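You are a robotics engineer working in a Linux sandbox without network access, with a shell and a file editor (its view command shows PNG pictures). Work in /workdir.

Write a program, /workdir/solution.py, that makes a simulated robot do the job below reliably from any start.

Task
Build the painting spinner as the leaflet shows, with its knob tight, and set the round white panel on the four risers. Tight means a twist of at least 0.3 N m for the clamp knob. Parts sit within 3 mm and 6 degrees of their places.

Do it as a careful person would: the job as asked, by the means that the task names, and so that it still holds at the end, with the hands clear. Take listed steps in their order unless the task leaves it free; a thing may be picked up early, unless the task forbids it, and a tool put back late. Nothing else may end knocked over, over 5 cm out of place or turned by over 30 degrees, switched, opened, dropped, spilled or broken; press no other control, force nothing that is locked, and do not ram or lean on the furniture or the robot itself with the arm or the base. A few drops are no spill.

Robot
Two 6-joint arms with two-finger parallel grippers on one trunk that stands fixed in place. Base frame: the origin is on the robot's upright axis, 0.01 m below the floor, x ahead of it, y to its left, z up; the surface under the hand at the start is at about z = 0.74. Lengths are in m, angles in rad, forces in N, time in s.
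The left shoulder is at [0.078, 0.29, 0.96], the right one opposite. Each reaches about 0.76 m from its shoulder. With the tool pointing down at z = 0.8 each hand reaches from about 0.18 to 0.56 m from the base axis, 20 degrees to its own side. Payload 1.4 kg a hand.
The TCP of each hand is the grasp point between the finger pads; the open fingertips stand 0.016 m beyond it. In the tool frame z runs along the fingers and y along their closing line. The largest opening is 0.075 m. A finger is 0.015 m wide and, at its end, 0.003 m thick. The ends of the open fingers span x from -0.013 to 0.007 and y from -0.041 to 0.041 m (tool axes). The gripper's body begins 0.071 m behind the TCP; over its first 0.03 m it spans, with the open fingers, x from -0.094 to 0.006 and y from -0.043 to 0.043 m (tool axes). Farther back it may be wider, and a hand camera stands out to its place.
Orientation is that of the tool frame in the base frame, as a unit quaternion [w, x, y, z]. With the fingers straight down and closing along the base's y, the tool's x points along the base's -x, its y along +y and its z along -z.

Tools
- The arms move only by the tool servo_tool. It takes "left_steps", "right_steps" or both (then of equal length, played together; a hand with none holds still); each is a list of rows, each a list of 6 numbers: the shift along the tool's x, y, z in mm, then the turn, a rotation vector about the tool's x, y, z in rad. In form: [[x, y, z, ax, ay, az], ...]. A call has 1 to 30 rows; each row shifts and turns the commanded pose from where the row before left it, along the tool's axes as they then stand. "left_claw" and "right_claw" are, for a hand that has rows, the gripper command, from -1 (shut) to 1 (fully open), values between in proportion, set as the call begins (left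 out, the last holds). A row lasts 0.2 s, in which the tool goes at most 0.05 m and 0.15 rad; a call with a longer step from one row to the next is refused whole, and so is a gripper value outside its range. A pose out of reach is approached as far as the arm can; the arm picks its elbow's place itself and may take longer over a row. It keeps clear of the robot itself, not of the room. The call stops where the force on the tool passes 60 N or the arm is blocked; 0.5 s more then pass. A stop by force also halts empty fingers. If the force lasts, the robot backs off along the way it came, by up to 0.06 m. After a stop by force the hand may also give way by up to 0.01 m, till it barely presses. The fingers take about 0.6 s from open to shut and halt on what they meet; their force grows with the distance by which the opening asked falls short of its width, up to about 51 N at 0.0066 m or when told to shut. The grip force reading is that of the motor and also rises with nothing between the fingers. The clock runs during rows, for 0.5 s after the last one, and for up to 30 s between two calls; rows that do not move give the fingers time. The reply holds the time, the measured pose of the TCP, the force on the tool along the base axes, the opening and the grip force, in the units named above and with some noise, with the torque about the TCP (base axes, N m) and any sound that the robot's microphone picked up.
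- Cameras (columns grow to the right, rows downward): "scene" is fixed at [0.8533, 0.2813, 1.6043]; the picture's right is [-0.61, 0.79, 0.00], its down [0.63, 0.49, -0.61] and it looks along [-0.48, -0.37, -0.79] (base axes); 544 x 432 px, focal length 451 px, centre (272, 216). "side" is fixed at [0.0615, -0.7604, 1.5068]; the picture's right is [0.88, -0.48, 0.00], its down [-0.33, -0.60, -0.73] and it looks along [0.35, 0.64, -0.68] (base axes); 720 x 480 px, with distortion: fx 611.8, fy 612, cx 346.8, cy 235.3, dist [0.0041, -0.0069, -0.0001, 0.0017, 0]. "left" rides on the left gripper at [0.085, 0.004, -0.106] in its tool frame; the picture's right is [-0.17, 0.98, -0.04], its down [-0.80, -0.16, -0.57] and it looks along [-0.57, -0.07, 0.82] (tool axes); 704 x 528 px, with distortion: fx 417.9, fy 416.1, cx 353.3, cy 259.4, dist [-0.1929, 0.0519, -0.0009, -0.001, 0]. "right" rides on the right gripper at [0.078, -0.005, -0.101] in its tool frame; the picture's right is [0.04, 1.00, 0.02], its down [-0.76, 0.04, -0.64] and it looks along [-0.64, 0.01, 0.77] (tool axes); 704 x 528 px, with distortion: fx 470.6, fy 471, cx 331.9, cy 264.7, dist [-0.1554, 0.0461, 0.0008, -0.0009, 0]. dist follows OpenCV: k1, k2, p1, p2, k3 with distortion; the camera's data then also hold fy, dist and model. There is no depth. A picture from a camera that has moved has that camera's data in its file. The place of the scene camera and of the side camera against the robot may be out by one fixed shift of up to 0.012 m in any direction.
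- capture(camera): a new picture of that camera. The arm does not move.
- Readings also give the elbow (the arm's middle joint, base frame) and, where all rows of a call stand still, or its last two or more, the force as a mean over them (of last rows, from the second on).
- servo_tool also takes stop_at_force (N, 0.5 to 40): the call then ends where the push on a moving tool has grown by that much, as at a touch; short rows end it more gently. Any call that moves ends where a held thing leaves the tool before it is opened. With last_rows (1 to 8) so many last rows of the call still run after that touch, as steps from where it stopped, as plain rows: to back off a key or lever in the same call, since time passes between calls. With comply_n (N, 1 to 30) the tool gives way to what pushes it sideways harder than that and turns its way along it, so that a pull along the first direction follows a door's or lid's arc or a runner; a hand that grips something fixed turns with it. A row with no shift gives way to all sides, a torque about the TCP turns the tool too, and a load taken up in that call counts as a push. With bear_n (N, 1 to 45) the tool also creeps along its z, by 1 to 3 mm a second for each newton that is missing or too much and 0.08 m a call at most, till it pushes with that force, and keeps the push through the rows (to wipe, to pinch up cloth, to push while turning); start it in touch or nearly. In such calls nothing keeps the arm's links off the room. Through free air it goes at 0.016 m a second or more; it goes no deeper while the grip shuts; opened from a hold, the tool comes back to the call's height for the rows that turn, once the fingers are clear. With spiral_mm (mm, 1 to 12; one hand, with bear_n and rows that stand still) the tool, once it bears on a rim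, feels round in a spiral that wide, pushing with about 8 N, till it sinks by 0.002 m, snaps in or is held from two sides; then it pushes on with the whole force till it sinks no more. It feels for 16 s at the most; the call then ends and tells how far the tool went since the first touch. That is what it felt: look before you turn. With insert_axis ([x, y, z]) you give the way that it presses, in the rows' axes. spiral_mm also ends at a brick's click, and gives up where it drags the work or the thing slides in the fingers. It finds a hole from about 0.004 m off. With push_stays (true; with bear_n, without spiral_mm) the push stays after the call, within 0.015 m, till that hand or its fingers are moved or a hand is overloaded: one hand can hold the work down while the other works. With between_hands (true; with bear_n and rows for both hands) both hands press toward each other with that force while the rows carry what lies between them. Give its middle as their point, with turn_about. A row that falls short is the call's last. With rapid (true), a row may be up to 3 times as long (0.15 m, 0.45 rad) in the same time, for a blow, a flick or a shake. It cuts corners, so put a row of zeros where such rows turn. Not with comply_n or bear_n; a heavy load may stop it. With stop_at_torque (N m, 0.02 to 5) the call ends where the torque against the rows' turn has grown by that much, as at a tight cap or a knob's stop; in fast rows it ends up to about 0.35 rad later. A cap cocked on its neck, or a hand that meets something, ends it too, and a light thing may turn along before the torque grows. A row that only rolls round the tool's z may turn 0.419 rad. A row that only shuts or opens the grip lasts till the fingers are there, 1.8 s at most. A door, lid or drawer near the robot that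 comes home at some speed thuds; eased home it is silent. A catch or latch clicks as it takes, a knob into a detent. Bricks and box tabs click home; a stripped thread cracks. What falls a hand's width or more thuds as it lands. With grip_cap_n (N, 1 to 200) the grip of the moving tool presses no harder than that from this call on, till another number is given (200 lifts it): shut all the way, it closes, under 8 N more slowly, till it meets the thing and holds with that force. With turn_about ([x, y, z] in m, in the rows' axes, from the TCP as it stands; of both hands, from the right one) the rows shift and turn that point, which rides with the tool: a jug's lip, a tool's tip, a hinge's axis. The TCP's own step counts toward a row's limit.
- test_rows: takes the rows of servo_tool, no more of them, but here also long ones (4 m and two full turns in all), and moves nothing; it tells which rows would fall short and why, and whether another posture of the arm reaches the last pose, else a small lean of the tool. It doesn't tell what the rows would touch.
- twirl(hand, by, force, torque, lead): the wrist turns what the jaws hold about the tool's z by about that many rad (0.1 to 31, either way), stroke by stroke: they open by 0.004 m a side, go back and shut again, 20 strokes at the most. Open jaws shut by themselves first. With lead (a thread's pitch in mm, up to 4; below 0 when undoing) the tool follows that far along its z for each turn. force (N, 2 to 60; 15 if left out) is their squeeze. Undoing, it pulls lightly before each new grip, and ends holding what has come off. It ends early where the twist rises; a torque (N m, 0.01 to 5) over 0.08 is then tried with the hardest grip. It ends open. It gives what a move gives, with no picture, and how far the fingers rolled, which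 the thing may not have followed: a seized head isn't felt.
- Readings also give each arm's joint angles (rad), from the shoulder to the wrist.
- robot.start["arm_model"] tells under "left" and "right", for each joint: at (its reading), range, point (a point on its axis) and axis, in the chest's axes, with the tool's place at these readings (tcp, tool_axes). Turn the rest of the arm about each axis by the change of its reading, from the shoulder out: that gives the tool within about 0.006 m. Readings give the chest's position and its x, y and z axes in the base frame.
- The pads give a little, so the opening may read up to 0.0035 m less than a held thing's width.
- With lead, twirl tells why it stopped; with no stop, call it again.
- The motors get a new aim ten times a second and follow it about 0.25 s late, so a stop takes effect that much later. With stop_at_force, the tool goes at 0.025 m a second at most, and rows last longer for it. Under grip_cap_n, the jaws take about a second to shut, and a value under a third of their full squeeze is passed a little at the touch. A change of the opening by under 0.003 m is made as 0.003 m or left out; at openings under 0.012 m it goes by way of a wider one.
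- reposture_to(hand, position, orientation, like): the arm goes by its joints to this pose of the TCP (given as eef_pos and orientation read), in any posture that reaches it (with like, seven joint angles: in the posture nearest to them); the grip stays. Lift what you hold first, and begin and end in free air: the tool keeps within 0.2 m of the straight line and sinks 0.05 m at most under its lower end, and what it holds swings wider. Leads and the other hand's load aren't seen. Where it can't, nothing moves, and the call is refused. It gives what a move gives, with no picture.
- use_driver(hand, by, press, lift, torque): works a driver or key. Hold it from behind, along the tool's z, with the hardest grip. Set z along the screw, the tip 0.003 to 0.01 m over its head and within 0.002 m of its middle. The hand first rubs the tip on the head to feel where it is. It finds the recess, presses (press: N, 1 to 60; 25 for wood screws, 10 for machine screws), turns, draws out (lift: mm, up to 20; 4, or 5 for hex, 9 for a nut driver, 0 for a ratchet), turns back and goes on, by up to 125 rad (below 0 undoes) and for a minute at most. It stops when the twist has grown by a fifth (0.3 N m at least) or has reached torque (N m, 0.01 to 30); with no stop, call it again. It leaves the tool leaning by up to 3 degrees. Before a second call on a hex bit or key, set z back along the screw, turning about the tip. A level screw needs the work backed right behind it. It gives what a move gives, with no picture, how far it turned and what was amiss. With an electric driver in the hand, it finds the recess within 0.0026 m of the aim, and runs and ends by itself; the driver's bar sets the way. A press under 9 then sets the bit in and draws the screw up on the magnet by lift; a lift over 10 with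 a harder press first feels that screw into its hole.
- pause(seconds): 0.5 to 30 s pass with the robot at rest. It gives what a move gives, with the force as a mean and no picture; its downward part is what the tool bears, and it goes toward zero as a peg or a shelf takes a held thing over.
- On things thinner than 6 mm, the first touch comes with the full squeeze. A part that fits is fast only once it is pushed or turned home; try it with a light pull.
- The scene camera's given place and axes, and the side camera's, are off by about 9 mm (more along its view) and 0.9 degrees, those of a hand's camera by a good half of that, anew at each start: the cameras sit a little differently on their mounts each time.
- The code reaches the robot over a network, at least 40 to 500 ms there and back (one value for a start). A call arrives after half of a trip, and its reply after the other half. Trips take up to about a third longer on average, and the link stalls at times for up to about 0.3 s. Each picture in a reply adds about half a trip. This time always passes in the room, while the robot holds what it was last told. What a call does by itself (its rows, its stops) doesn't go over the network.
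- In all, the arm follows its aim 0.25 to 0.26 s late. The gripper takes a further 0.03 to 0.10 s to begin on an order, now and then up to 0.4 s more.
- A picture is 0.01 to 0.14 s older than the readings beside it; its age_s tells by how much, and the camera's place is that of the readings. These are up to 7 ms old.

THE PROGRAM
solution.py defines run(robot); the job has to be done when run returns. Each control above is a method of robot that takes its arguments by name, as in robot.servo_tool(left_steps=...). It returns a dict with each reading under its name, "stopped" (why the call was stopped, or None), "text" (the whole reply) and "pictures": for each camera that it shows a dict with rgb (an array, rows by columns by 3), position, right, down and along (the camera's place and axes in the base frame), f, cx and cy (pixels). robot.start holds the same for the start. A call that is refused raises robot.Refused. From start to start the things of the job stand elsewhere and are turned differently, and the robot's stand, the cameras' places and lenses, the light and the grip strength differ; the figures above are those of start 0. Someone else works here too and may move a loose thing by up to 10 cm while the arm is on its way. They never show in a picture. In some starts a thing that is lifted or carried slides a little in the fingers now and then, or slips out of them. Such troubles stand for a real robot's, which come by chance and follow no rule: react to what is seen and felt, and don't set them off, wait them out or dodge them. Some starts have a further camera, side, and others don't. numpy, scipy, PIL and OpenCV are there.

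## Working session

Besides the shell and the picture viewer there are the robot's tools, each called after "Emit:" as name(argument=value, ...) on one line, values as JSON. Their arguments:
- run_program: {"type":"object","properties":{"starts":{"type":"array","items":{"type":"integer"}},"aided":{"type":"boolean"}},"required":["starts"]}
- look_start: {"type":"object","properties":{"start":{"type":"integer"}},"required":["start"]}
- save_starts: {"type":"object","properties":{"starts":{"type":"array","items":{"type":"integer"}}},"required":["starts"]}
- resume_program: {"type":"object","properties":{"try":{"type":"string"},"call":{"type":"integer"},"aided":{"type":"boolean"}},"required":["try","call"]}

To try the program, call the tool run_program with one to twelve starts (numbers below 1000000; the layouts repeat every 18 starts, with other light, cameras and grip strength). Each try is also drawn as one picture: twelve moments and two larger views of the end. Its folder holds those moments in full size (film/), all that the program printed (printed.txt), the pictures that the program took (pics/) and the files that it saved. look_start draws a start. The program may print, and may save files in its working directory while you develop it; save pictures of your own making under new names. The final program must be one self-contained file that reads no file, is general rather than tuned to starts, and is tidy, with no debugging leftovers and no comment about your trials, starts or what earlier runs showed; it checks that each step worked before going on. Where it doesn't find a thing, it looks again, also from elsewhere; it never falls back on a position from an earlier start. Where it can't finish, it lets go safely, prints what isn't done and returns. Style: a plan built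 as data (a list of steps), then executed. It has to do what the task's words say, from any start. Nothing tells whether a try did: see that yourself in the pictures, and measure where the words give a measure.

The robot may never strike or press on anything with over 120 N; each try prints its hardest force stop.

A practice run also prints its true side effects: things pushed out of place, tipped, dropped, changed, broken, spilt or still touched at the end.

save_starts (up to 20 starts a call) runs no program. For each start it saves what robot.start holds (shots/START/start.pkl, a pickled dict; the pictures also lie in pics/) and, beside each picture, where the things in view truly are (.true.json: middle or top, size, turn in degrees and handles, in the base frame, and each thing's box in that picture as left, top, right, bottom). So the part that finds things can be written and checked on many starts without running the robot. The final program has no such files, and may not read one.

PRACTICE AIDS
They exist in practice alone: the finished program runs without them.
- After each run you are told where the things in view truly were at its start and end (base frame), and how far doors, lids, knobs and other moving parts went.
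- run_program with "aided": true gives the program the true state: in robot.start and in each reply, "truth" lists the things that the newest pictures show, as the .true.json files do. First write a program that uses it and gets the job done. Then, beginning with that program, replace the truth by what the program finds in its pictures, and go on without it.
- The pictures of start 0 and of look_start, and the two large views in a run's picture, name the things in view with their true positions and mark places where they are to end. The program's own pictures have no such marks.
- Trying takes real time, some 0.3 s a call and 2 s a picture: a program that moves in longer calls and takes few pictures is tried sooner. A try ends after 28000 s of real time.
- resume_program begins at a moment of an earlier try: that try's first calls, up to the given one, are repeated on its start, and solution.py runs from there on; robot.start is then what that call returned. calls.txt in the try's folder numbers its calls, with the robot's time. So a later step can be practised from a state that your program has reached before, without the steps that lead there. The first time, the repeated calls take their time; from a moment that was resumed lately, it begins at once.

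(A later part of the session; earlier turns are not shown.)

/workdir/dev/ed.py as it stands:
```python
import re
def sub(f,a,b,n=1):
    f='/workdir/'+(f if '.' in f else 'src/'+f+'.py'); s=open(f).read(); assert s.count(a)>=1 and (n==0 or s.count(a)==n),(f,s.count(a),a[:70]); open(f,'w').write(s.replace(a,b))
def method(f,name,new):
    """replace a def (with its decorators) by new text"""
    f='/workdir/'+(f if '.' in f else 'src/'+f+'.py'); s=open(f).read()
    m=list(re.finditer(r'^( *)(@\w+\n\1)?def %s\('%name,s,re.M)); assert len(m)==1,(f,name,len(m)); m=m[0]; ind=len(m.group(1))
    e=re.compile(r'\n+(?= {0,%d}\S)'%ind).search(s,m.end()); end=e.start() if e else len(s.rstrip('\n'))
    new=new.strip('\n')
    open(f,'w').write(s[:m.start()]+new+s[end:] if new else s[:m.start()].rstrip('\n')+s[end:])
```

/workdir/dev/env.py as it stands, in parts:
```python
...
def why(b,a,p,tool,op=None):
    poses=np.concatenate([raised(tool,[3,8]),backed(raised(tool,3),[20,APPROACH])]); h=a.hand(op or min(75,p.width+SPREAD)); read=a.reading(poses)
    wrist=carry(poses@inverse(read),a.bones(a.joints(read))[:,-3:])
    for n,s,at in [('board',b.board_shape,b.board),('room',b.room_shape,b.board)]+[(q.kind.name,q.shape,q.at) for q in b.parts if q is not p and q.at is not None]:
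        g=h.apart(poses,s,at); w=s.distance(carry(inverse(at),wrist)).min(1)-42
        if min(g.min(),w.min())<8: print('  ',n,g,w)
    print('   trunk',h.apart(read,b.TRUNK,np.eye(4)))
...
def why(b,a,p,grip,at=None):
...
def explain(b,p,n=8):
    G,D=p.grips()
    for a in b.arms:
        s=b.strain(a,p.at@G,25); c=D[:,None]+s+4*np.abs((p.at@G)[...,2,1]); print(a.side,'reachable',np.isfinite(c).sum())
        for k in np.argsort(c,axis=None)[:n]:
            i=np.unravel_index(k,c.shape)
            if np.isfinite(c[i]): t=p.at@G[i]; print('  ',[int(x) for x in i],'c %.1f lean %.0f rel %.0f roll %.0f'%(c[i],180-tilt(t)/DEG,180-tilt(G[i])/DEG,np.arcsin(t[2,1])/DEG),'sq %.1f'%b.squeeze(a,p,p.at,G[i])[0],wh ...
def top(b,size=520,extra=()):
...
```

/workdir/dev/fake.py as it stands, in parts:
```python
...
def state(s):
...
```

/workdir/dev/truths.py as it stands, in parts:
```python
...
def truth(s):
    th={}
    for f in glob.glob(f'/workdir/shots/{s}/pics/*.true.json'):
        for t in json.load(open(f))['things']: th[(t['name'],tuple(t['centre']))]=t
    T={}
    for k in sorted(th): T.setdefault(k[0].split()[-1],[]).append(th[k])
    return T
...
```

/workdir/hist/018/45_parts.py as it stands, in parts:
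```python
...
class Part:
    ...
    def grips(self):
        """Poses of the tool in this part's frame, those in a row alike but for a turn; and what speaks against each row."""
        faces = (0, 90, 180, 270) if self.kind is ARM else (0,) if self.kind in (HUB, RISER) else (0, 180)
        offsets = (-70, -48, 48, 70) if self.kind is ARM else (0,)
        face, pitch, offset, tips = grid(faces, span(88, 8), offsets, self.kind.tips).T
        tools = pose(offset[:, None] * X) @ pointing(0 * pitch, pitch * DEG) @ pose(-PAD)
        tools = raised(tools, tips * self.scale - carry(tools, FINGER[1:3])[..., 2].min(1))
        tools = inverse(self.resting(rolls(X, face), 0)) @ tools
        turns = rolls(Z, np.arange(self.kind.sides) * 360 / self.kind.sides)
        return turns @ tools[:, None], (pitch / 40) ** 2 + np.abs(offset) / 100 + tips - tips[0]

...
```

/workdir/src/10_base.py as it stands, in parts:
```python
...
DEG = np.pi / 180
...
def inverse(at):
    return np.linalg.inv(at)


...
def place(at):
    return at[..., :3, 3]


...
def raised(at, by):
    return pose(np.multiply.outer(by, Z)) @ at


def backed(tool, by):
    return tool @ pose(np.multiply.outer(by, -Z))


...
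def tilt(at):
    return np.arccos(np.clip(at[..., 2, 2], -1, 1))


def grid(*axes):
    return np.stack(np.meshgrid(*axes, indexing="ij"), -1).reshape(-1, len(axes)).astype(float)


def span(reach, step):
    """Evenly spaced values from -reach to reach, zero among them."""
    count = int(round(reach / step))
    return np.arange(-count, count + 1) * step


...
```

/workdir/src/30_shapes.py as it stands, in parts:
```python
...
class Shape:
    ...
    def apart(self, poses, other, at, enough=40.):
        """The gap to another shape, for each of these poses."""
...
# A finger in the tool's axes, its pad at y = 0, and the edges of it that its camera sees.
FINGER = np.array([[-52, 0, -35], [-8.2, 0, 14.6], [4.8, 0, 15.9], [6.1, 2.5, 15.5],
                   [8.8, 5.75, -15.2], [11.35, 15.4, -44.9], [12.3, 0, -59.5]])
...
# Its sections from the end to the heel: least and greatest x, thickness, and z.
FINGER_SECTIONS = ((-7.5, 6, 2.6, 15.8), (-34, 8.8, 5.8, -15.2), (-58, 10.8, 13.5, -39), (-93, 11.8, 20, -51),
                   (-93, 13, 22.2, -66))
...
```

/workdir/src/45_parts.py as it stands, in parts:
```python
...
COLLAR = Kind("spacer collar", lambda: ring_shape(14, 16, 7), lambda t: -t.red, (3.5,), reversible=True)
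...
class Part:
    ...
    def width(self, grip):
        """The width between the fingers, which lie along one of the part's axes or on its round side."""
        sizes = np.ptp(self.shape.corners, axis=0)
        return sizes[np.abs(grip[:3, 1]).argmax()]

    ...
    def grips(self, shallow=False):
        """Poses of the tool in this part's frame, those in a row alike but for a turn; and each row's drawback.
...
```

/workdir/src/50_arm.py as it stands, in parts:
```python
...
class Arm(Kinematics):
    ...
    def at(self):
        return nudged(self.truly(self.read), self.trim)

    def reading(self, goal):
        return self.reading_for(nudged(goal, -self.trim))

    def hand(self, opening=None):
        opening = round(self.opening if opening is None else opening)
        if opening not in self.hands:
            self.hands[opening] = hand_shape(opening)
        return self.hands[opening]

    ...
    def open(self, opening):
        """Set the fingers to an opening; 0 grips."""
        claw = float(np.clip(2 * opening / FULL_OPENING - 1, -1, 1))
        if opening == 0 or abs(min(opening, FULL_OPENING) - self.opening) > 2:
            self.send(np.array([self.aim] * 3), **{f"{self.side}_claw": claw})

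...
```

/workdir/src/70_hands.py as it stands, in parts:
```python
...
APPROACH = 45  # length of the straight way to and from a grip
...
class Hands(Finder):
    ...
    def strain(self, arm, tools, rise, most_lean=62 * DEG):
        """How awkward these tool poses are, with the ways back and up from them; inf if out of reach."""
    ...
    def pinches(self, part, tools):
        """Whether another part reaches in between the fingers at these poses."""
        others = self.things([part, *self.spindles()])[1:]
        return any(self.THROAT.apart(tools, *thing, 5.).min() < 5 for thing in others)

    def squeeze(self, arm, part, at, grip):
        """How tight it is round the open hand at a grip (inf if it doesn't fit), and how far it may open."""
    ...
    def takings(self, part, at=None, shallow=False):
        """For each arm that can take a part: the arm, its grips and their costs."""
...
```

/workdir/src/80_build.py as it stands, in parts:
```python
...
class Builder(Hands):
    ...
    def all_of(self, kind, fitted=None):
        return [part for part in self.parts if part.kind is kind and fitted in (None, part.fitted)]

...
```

```bash
cd /workdir/dev && cat > /tmp/t3.py <<'EOF'
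__name__='x'
exec(open('/workdir/dev/fake.py').read())
b=state(3); p=b.all_of(COLLAR)[0]
for q in b.parts: print(q.kind.name,place(q.at).round(),round(tilt(q.at)/DEG), place(inverse(b.board)@q.at).round())
explain(b,p,10)
G,D=p.grips()
for a in b.arms:
    s=b.strain(a,p.at@G,25); c=D[:,None]+s+4*np.abs((p.at@G)[...,2,1])
    for k in np.argsort(c,axis=None):
        i=np.unravel_index(k,c.shape)
        if np.isfinite(c[i]) and not why(b,a,p,G[i]):
            tools=raised(p.at@G[i],[3,13,28])
            print(a.side,i,c[i].round(1),'lean',round(180-tilt(p.at@G[i])/DEG),b.pinches(p,tools),b.squeeze(a,p,p.at,G[i]))
print([(a.side,c) for a,g,c in b.takings(p)])
cv2.imwrite('/tmp/a.png',top(b,1100)[...,::-1])
EOF
OMP_NUM_THREADS=1 python /tmp/t3.py | head -80; sed -n 1,140p ../src/45_parts.py
```

```text
foot [392. -39. 790.] 0 [ 0. -0. 41.]
riser [ 278. -178.  776.] 0 [-115. -139.   28.]
riser [ 330. -178.  776.] 0 [ -63. -139.   28.]
riser [ 383. -178.  776.] 0 [ -10. -139.   28.]
riser [ 436. -178.  776.] 0 [  43. -139.   28.]
washer [352. 230. 763.] 0 [-39. 269.  15.]
panel [ 400. -347.  807.] 0 [   7. -308.   58.]
clamp knob [412. 232. 756.] 0 [ 21. 271.   8.]
drip shield [558. 297. 748.] 22 [167. 335.  -1.]
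ball bearing [232.  17. 754.] 0 [-160.   57.    5.]
spinner arm [382. 158. 754.] 180 [-10. 197.   6.]
spinner arm [382. 116. 754.] 0 [-10. 155.   6.]
hub [502. 224. 778.] 0 [110. 262.  30.]
spacer collar [203. 269. 740.] 0 [-188.  308.   -8.]
right reachable 37
   [15, 6] c 1.1 lean 32 rel 32 roll -0 sq inf board hand[-5.  0. 15.  7. 24.]; trunk -23
   [15, 5] c 1.1 lean 32 rel 32 roll -0 sq inf board hand[-3.  0. 12.  7. 23.]; trunk -41
   [15, 4] c 1.2 lean 32 rel 32 roll -0 sq inf board hand[-3.  1. 15.  7. 27.]; trunk -54
   [15, 7] c 1.2 lean 32 rel 32 roll -0 sq inf board hand[-6.  0. 15.  6. 27.]; trunk -12
   [16, 7] c 1.6 lean 40 rel 40 roll -0 sq inf board hand[-6.  0. 15.  5. 23.]; trunk -11
   [16, 6] c 1.6 lean 40 rel 40 roll -0 sq inf board hand[-5.  0. 15.  6. 21.]; trunk -24
   [16, 5] c 1.6 lean 40 rel 40 roll -0 sq inf board hand[-3.  0. 13.  6. 20.]; trunk -47
   [16, 4] c 1.6 lean 40 rel 40 roll -0 sq inf board hand[-2.  0. 13.  8. 25.]; trunk -55
   [16, 8] c 1.6 lean 40 rel 40 roll 0 sq inf board hand[-6.  0. 15.  6. 24.]; trunk -14
   [16, 3] c 1.6 lean 40 rel 40 roll -0 sq inf board hand[-1.  4. 15. 13. 27.]; trunk -55
left reachable 193
   [11, 21] c 0.0 lean 0 rel 0 roll -0 sq inf board hand[-5.  1. 16. 11. 36.]; trunk -23
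   [11, 22] c 0.0 lean 0 rel 0 roll -0 sq inf board hand[-3.  1. 16. 11. 36.]; trunk -23
   [11, 23] c 0.0 lean 0 rel 0 roll -0 sq inf board hand[-1.  2. 16. 11. 36.]; trunk -23
   [11, 0] c 0.0 lean 0 rel 0 roll -0 sq inf board hand[ 1.  5. 16. 11. 36.]; trunk -23
   [11, 2] c 0.0 lean 0 rel 0 roll -0 sq inf board hand[-1.  1. 16. 11. 36.]; trunk -22
   [11, 1] c 0.0 lean 0 rel 0 roll -0 sq inf board hand[ 1.  5. 16. 11. 36.]; trunk -22
   [11, 3] c 0.0 lean 0 rel 0 roll -0 sq inf board hand[-3.  1. 16. 11. 36.]; trunk -22
   [11, 20] c 0.0 lean 0 rel 0 roll -0 sq inf board hand[-6.  1. 16. 11. 36.]; trunk -8
   [10, 19] c 0.1 lean 8 rel 8 roll 0 sq inf board hand[-5. -0. 15. 10. 34.]; trunk -6
   [10, 20] c 0.1 lean 8 rel 8 roll -0 sq inf board hand[-5. -0. 15. 10. 33.]; trunk -4
[]


# ---------------------------------------------------------------- parts

FLIP = pose(turn=np.pi * X)
Tints = namedtuple("Tints", "red green blue edges corners")  # of a spot; its colours are taken against the board's


@dataclass(eq=False)
class Kind:
    """What a part is like, at the kit's full size."""
    name: str
    shape: object  # makes its Shape
    colour: object  # how like it a spot is, from its Tints
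    tips: tuple = ()  # heights of the fingertips over its underside when it is held
    sides: int = 24  # in how many turns about its axis it looks the same
    reversible: bool = False  # whether both faces are alike


FOOT = Kind("foot", foot_shape, lambda t: t.blue - t.red)
COLLAR = Kind("spacer collar", lambda: ring_shape(14, 16, 7), lambda t: -t.red, (3.5,), reversible=True)
BEARING = Kind("ball bearing", lambda: ring_shape(19, 12, 7, 9.7, 15.8),
               lambda t: t.red - t.green - np.abs(t.green - t.blue) / 2 + t.edges, (2.5,), reversible=True)
SHIELD = Kind("drip shield", lambda: ring_shape(28, 10, 6.5),
              lambda t: 2 * t.green - t.blue - t.red, (2,), reversible=True)
HUB = Kind("hub", hub_shape, lambda t: (t.corners + t.edges) * ramp(np.abs(t.red - t.blue), .5, .15), (28,), sides=4)
ARM = Kind("spinner arm", arm_shape, lambda t: t.edges, (2.5,), sides=2)
WASHER = Kind("washer", lambda: ring_shape(15, 3, 4.5), HUB.colour, (-2.5, -.5), reversible=True)
KNOB = Kind("clamp knob", knob_shape, lambda t: t.green - np.maximum(t.red, t.blue), (2.5,))
RISER = Kind("riser", riser_shape, lambda t: t.red - t.green, (18,))
PANEL = Kind("panel", lambda: ring_shape(100, 12), lambda t: t.blue, reversible=True)


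def rolls(axis, degrees):
    """Poses that turn about an axis."""
    return pose(turn=np.multiply.outer(np.array(degrees) * DEG, axis))


class Part:
    """One part of the kit. Its frame is in its middle, z along its axis."""

    def __init__(self, kind, scale):
        self.kind, self.scale = kind, scale
        shape = kind.shape()
        self.height = np.vstack(shape.solids)[:, 2].max() * scale
        self.shape = shape.finished(scale, self.height / scale / 2)
        self.at = None  # where it was seen last
        self.home = None  # its pose in its holder, if it has one
        self.lost = True  # whether it has to be looked for
        self.fitted = False  # whether it sits in its place on the spinner

    def width(self, grip):
        """The width between the fingers, which lie along one of the part's axes or on its round side."""
        sizes = np.ptp(self.shape.corners, axis=0)
        return sizes[np.abs(grip[:3, 1]).argmax()]

    def resting(self, at, height):
        """These poses, raised or lowered till the part stands at a height."""
        return raised(at, height - carry(at, self.shape.corners)[..., 2].min(-1))

    def lies(self):
        """The tilts at which it may rest on a level surface."""
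        return np.array({HUB: (0, 76), ARM: (0, 180), RISER: (90,)}.get(self.kind, (0, 90, 180))) * DEG

    def steady_lean(self):
        """How far it may lean when it is let go, and still settle as meant."""
        return .5 * np.arctan2(2 * self.shape.corners[:, 1].max(), self.height)

    def settled(self, at, height):
        """The pose in which it comes to rest on a level surface."""
        turns = self.lies() - tilt(at)
        return self.resting(about(place(at), unit(np.cross(Z, at[:3, 2])) * turns[np.abs(turns).argmin()]) @ at, height)

    def grips(self, shallow=False):
        """Poses of the tool in this part's frame, those in a row alike but for a turn; and each row's drawback.

        Shallow grips take the part by its upper rim, with the fingers' lowest corners.
        """
        faces = (0, 90, 180, 270) if self.kind is ARM else (0,) if self.kind is HUB else (0, 180)
        offsets = (-70, -48, 48, 70) if self.kind is ARM else (0,)
        face, pitch, offset, tips = grid(faces, span(88, 8), offsets, self.kind.tips).T
        tools = pose(offset[:, None] * X) @ pointing(0 * pitch, pitch * DEG) @ pose(-PAD)
        if shallow:
            tools = pose(np.outer(pitch.clip(-16, 0) / 5, X)) @ tools
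        tools = raised(tools, tips * self.scale + 4.5 * shallow - carry(tools, FINGER[1:3])[..., 2].min(1))
        tools = inverse(self.resting(rolls(X, face), 0)) @ tools
        turns = rolls(Z, np.arange(self.kind.sides) * 360 / self.kind.sides)
        drawbacks = (pitch / 40) ** 2 + np.abs(offset) / 100 + tips - tips[0] + 3 * shallow
        seen_end_on = (pitch > 44) & (self.kind is ARM)
        return turns @ tools[:, None], drawbacks + 3 * seen_end_on

    def turns(self, at):
        """The poses in which this part looks as in the given one."""
        poses = at @ rolls(Z, np.arange(self.kind.sides) * 360 / self.kind.sides)
        return np.concatenate([poses, poses @ FLIP]) if self.kind.reversible else poses

    def lookalikes(self, at):
        """The poses that a picture may mistake for this one: for an arm, those shifted by one hole."""
        pitch = (ARM_HOLES[1] - ARM_HOLES[0]) * self.scale
        return list(at @ pose(np.outer((-pitch, pitch), X))) if self.kind is ARM else []

    def attitudes(self, yaw):
        """The usual ways for it to lie: flat, and leaning or on its side. A long part lies at about this yaw."""
        if self.kind is ARM:
            turned = rolls(Z, yaw + span(4, 1))[:, None]
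            flat = turned @ rolls(X, (0, 90, 180, 270))
            other = turned[::2, None] @ rolls(Y, (-5, 5))[:, None] @ rolls(X, (0, 180))
        elif self.kind is HUB:
            flat, other = rolls(Z, range(0, 90, 6)), rolls(Z, range(0, 360, 8))[:, None] @ rolls(X, (76, 90, 140))
        elif self.kind is RISER:
            flat, other = (rolls(Z, range(0, 360, 10))[:, None] @ rolls(X, leans) for leans in ((90,), (65, 115)))
        else:
            leans = {FOOT: (12,), PANEL: (12,), WASHER: (10, 35), KNOB: (45, 90, 135)}.get(self.kind, (25, 45, 90))
            flat = rolls(X, (0, 180) if self.kind is KNOB else (0,))
            other = rolls(Z, range(0, 360, 15))[:, None] @ rolls(X, leans)
        return flat.reshape(-1, 4, 4), other.reshape(-1, 4, 4)

    def odd_attitudes(self, yaw):
        """All ways in which it may lean on something."""
        if self.kind is ARM:
            yaws, pitches, leans = grid(yaw + span(6, 2), span(30, 2.5), range(0, 360, 30)).T
            return rolls(Z, yaws) @ rolls(Y, pitches) @ rolls(X, leans)
        step, most = (4, 45) if self.kind in (FOOT, PANEL) else (12, 91 if self.kind.reversible else 180)
        yaws, leans, turns = np.vstack([
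            grid(np.arange(0, 360, step / np.sin(lean * DEG)), [lean], range(0, 360 // self.kind.sides, 15))
            for lean in range(step, most, step)]).T
        return rolls(Z, yaws) @ rolls(X, leans) @ rolls(Z, turns)
```

View /tmp/a.png

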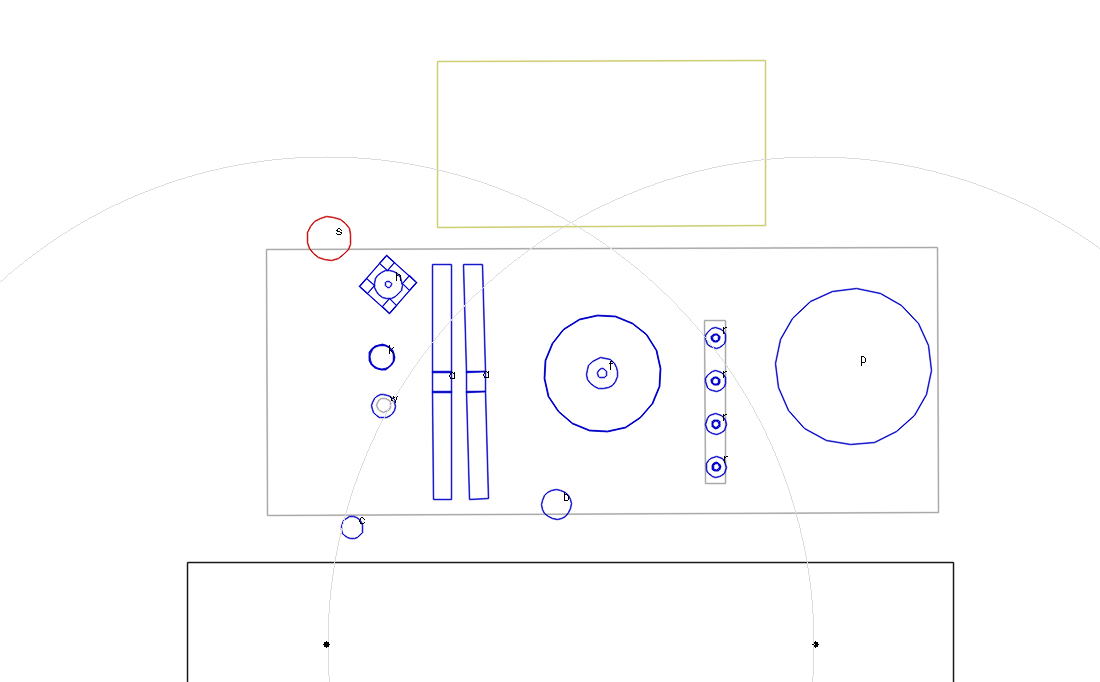

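```bash
cd /workdir/dev && cat > /tmp/t3.py <<'EOF'
__name__='x'
exec(open('/workdir/dev/fake.py').read())
for tip,f1 in ((-7.5,-8.2),(-6,-7)):
  FINGER_SECTIONS=((tip,)+FINGER_SECTIONS[0][1:],)+FINGER_SECTIONS[1:]; FINGER[1,0]=f1
  b=state(3); p=b.all_of(COLLAR)[0]
  G,D=p.grips(True); a=b.arms[1]
  s=b.strain(a,p.at@G,25); c=D[:,None]+s+4*np.abs((p.at@G)[...,2,1]); out=[]
  for k in np.argsort(c,axis=None):
    i=np.unravel_index(k,c.shape)
    if np.isfinite(c[i]):
        t=p.at@G[i]; tools=np.concatenate([raised(t,[3,13,28]),backed(raised(t,3),[20,APPROACH])]); h=a.hand(p.width(G[i])+9)
        g1=h.apart(tools,b.board_shape,b.board).min(); g2=h.apart(a.reading(tools),b.TRUNK,np.eye(4)).min()
        out.append((min(g1,g2),[int(x) for x in i],round(c[i],1),round(g1,1),round(g2,1),t[:3,2].round(2),t[:3,0].round(2)))
  out.sort(key=lambda o:-o[0])
  for o in out[:8]: print(*o[1:])
  print()
for s in (3,21):
    T=truth(s); print(s,T['collar'][0]['centre'],T['collar'][0]['tilt'],T['riser'][0]['centre'])
EOF
OMP_NUM_THREADS=1 python /tmp/t3.py; cd ..; for r in runs/*_start{3,21,39,111,147,165,183,201}; do [ -f $r/trace.txt ] && { echo $r; W=150 dev/tr ${r#runs/} 0 110 "tie\|CHECKP\| foot \|rotor\|sink\|spot" | grep -i "collar\|gripped" | head -6; }; done 2>/dev/null | tail -24; grep -n "def trunk_shape" -A6 src/30_shapes.py
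```

```text
[9, 1] 3.3 1.6 3.4 [-0.27 -0.04 -0.96] [-0.95 -0.16  0.28]
[9, 0] 3.3 1.6 3.0 [-0.27  0.03 -0.96] [-0.96  0.1   0.28]
[8, 0] 3.6 1.4 11.4 [-0.4   0.04 -0.91] [-0.91  0.09  0.41]
[9, 2] 3.3 1.0 3.7 [-0.25 -0.11 -0.96] [-0.88 -0.4   0.28]
[7, 0] 4.1 0.8 20.4 [-0.53  0.05 -0.85] [-0.84  0.08  0.53]
[7, 1] 4.1 0.8 24.0 [-0.52 -0.09 -0.85] [-0.84 -0.14  0.53]
[8, 1] 3.6 0.5 11.4 [-0.4  -0.07 -0.91] [-0.9  -0.15  0.41]
[8, 2] 3.6 0.2 12.7 [-0.37 -0.17 -0.91] [-0.83 -0.38  0.41]

[9, 0] 3.3 2.6 2.6 [-0.27  0.03 -0.96] [-0.96  0.1   0.28]
[9, 1] 3.3 2.6 3.1 [-0.27 -0.04 -0.96] [-0.95 -0.16  0.28]
[8, 0] 3.6 1.9 11.4 [-0.4   0.04 -0.91] [-0.91  0.09  0.41]
[9, 2] 3.3 1.0 3.4 [-0.25 -0.11 -0.96] [-0.88 -0.4   0.28]
[8, 1] 3.6 0.9 11.4 [-0.4  -0.07 -0.91] [-0.9  -0.15  0.41]
[8, 2] 3.6 0.9 12.7 [-0.37 -0.17 -0.91] [-0.83 -0.38  0.41]
[9, 23] 3.3 0.2 1.9 [-0.26  0.1  -0.96] [-0.9   0.34  0.28]
[7, 1] 4.1 -0.2 24.0 [-0.52 -0.09 -0.85] [-0.84 -0.14  0.53]

3 [0.203, 0.268, 0.739] 0 [0.278, -0.177, 0.775]
21 [0.203, 0.268, 0.739] 0 [0.278, -0.177, 0.775]
58 fit#15 confirm spacer collar sc .54 n96 [203.5 268.7 742.] tilt .0 [.19 -.1 -0.] [.54]
63 gripped 25.60 26.77 [.21 .59 .24 0. 0 0.]
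65 fit#16 held spacer collar sc .38 n74 [204.7 267.5 764.9] tilt .4 [-.51 -.09 .95 -.01 -.25 -0.]
runs/032_start147
50 fit#14 found spacer collar sc .59 n429 [203.7 268.9 742.8] tilt .0 [True] ['co(203 268 739 y-157 t0)']
50 fetch spacer collar plan_detour 4.94
50 take spacer collar left 4.94 lean 16.00 16.00
54 fit#15 confirm spacer collar sc .56 n95 [204. 268.7 742.8] tilt .0 [.26 -.26 -0.] [.56]
60 gripped 25.30 26.80 [.27 .82 .19 0. 0 -0.]
62 fit#16 held spacer collar sc .53 n71 [205.4 266.8 765.] tilt 1.6 [-1.66 -.09 2.7 -.23 2.14 -.06]
runs/033_start165
50 fit#14 found spacer collar sc .58 n300 [203.2 269.6 742.2] tilt .0 [True] ['co(203 268 739 y-157 t0)']
50 fetch spacer collar plan_detour 4.61
50 take spacer collar left 4.61 lean 16.00 16.00
54 fit#15 confirm spacer collar sc .60 n95 [203.3 269. 742.2] tilt .0 [.11 -.53 -.01] [.6]
59 gripped 25.60 26.81 [-.13 1.3 .71 0. 0 0.]
61 fit#16 held spacer collar sc .42 n74 [203.2 266.9 763.7] tilt 1.8 [-1.01 -.13 .91 -.26 -1.54 -.08]
runs/037_start183
50 fit#14 found spacer collar sc .63 n531 [203.5 269.4 742.5] tilt .0 [True] ['co(203 268 739 y-157 t0)']
50 fetch spacer collar plan_detour 4.51
50 take spacer collar left 4.51 lean 16.00 16.00
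54 fit#15 confirm spacer collar sc .62 n95 [203.7 268.7 742.5] tilt .0 [.28 -.78 0.] [.62]
59 gripped 25.80 26.77 [.26 .35 .39 0. 0. -0.]
61 fit#16 held spacer collar sc .55 n78 [206.2 268.2 763.3] tilt 1.3 [-2.59 -.29 1.85 -.2 1.55 -.05]
158:def trunk_shape():
159-    """The beam that bears the arms, with the distance that the robot keeps from it, and the space by the wall."""
160-    shape = Shape(25).box((-160, -470, 775), (160, 470, 885))
161-    return shape.box((-300, -1000, 0), (1000, -800, 1500), outlined=False).finished()
162-
163-
164-def ring_shape(radius, height, *marks):
```

```bash
cd /workdir && cat > /tmp/e.py <<'EOF'
exec(open('/workdir/dev/ed.py').read())
sub('30_shapes','((-7.5, 6, 2.6, 15.8), (-34, 8.8','((-6, 6, 2.6, 15.8), (-33.5, 8.8')
sub('30_shapes','[-8.2, 0, 14.6]','[-7.2, 0, 14.6]')
sub('45_parts','''        face, pitch, offset, tips = grid(faces, span(88, 8), offsets, self.kind.tips).T
''','''        heights = np.add(self.kind.tips, (4.5, 6)) if shallow else self.kind.tips
        face, pitch, offset, tips = grid(faces, span(88, 8), offsets, heights).T
''')
sub('45_parts','tips * self.scale + 4.5 * shallow - carry','tips * self.scale - carry')
EOF
python /tmp/e.py; cd dev;  export OMP_NUM_THREADS=1 && (timeout 570 python fake.py 3 21 18 19 20 22 23 24 26 27 > /tmp/f1a.txt 2>&1 & timeout 570 python fake.py 30 28 29 31 32 33 34 35 > /tmp/f1b.txt 2>&1; wait); cat /tmp/f1a.txt /tmp/f1b.txt | sed 's#/[0-9]*/[0-9]*##g'
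```

```text
3 coll:l4.7 bear:r0.0 shie:l2.1 hub:l0.6 arm:l1.4 arm:l0.8 wash:l2.1 br16 knob:l0.0 br16 rise:r0.0 spin-20 rise:r0.0 spin-20 rise:r0.2 rise:r1.5 pan3.3 49s
21 coll:l6.0 bear:r0.0 shie:l2.1 hub:l0.6 arm:l1.4 arm:l0.8 wash:l2.5 br16 knob:l0.0 br16 rise:r0.0 rise:r2.3 spin20 rise:r1.4 rise:r0.8 spin15 pan3.3 53s
18 coll:r1.5 bear:l2.6 shie:l2.5 hub:l3.4 arm:r0.6 arm:r0.6 wash:r2.5 knob:r8.5 ASIDE(16>0) br20 knob:r0.0 br20 rise:r0.8 rise:r1.6 spin-20 rise:r0.4 rise:r1.5 pan0.9 37s
19 coll:l0.9 bear:r0.6 shie:l3.7 hub:l1.1 arm:r0.9 arm:r0.8 wash:l2.1 knob:l3.1 ASIDE(0>0) br23 knob:r0.0 rise:r0.0 rise:r1.7 spin-20 rise:r2.0 rise:r1.6 pan3.0 39s
20 coll:l5.4 ASIDE(0>0) coll:r0.4 bear:r1.1 shie:l3.1 ASIDE(0>0) shie:r0.4 hub:l2.7 ASIDE(0>0) hub:r1.7 arm:r0.8 arm:r1.7 wash:r3.4 br11 knob:r0.0 br11 rise:r0.9 rise:r0.7 spin-20 rise:r1.5 rise:r2.4 pan0.8 40s
22 coll:l2.3 bear:l2.3 shie:l2.5 hub:l2.4 arm:r1.6 arm:r2.1 wash:l3.8 knob:l11.9 ASIDE(0>0) br10 knob:r0.0 br11 rise:r1.5 spin-20 rise:r1.6 spin-20 rise:r1.2 spin-80 rise:r1.6 pan0.6 49s
23 coll:l2.3 bear:r2.0 shie:l2.4 hub:l2.5 arm:r1.5 arm:l1.9 wash:l4.0 knob:l7.8 ASIDE(0>0) br9 knob:r0.0 br10 rise:r1.4 spin-20 rise:r1.1 spin-40 rise:r0.9 spin-40 rise:r2.5 spin-15 pan1.0 50s
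24 coll:l2.4 bear:l15.9 ASIDE(24>0) bear:r0.0 shie:l2.7 hub:l3.1 arm:r0.5 arm:r0.8 wash:r2.3 br19 knob:r0.0 br19 rise:r0.0 rise:r0.4 spin-20 rise:r0.3 rise:r1.5 pan1.5 64s
26 coll:r0.9 bear:l2.6 shie:l2.6 hub:l6.8 ASIDE(0>0) hub:r0.6 arm:r0.9 arm:r1.6 wash:r3.1 knob:l3.3 ASIDE(0>0) br17 knob:r0.0 br17 rise:r0.3 rise:r0.9 spin20 rise:r2.4 rise:r1.7 pan1.0 35s
27 hub:l10.9 ASIDE(0>0) coll:l8.7 ASIDE(16>0) coll:r0.3 bear:r0.7 shie:l1.8 ASIDE(0>0) shie:r0.6 hub:r1.6 arm:r0.6 arm:r0.9 wash:r2.8 br19 knob:r0.0 br19 rise:r1.0 rise:r0.5 spin-20 rise:r0.9 rise:r1.7 pan0.3 58s
30 coll:l5.6 DRAG[-29.  34.] bear:l3.4 ASIDE(0>0) bear:r1.5 shie:l3.9 ASIDE(0>0) shie:r1.6 hub:l3.5 ASIDE(0>0) hub:r2.2 arm:l2.8 arm:r5.8 wash:l10.1 knob:l8.6 ASIDE(0>0) br9 knob:r0.0 br10 spin-80 rise:r6.8 spin60 rise:r2.6 spin60 rise:r0.6 spin80 rise:r0.4 pan1.0 199s
28 coll:l1.2 bear:l1.2 shie:l1.0 hub:l1.7 arm:r1.2 arm:l1.5 wash:l2.8 knob:l4.2 ASIDE(0>0) br16 knob:r0.0 br16 rise:r0.4 spin-20 rise:r0.9 spin-20 rise:r1.1 rise:r2.3 pan0.8 38s
29 coll:r0.4 bear:l1.8 shie:l1.4 hub:r0.7 arm:r0.8 arm:r1.5 wash:l3.4 knob:l4.0 ASIDE(0>0) br11 knob:r0.0 br11 rise:r1.5 spin-20 rise:r1.3 spin-20 rise:r0.7 rise:r2.3 pan1.0 37s
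31 coll:l2.1 bear:r1.5 shie:l2.1 hub:l2.4 arm:r3.1 arm:l1.7 wash:l3.5 br11 knob:r0.0 br11 rise:r0.7 spin-20 rise:r1.1 spin-20 rise:r0.9 rise:r2.5 pan0.9 40s
32 coll:l8.4 ASIDE(16>0) coll:r0.2 bear:l1.4 shie:l1.4 hub:l1.7 arm:r0.8 arm:l1.2 wash:l2.9 knob:l11.1 ASIDE(8>0) br11 knob:r0.0 br11 rise:r0.5 rise:r0.5 spin-20 rise:r1.9 rise:r2.3 pan1.1 46s
33 coll:r1.6 bear:l1.5 shie:l1.5 hub:l1.9 arm:r0.9 arm:r1.2 wash:l3.1 br11 knob:r0.0 br12 rise:r0.3 rise:r2.1 spin20 rise:r2.2 rise:r1.5 spin15 pan1.2 32s
34 coll:r2.4 bear:r0.0 shie:r0.0 hub:r1.0 arm:l4.0 arm:r0.4 arm:l2.6 ASIDE(180>180) arm:r0.5 wash:r2.3 br23 knob:r0.0 br23 rise:r0.1 rise:r0.3 rise:r2.3 rise:r1.5 spin-30 pan1.1 35s
35 coll:l3.1 bear:r1.5 shie:l3.1 hub:l2.6 ASIDE(0>0) hub:r0.0 arm:r0.5 arm:r0.6 wash:r2.4 br11 knob:r0.0 br11 rise:r0.0 rise:r0.3 spin-20 rise:r0.7 rise:r0.7 pan1.5 31s
```

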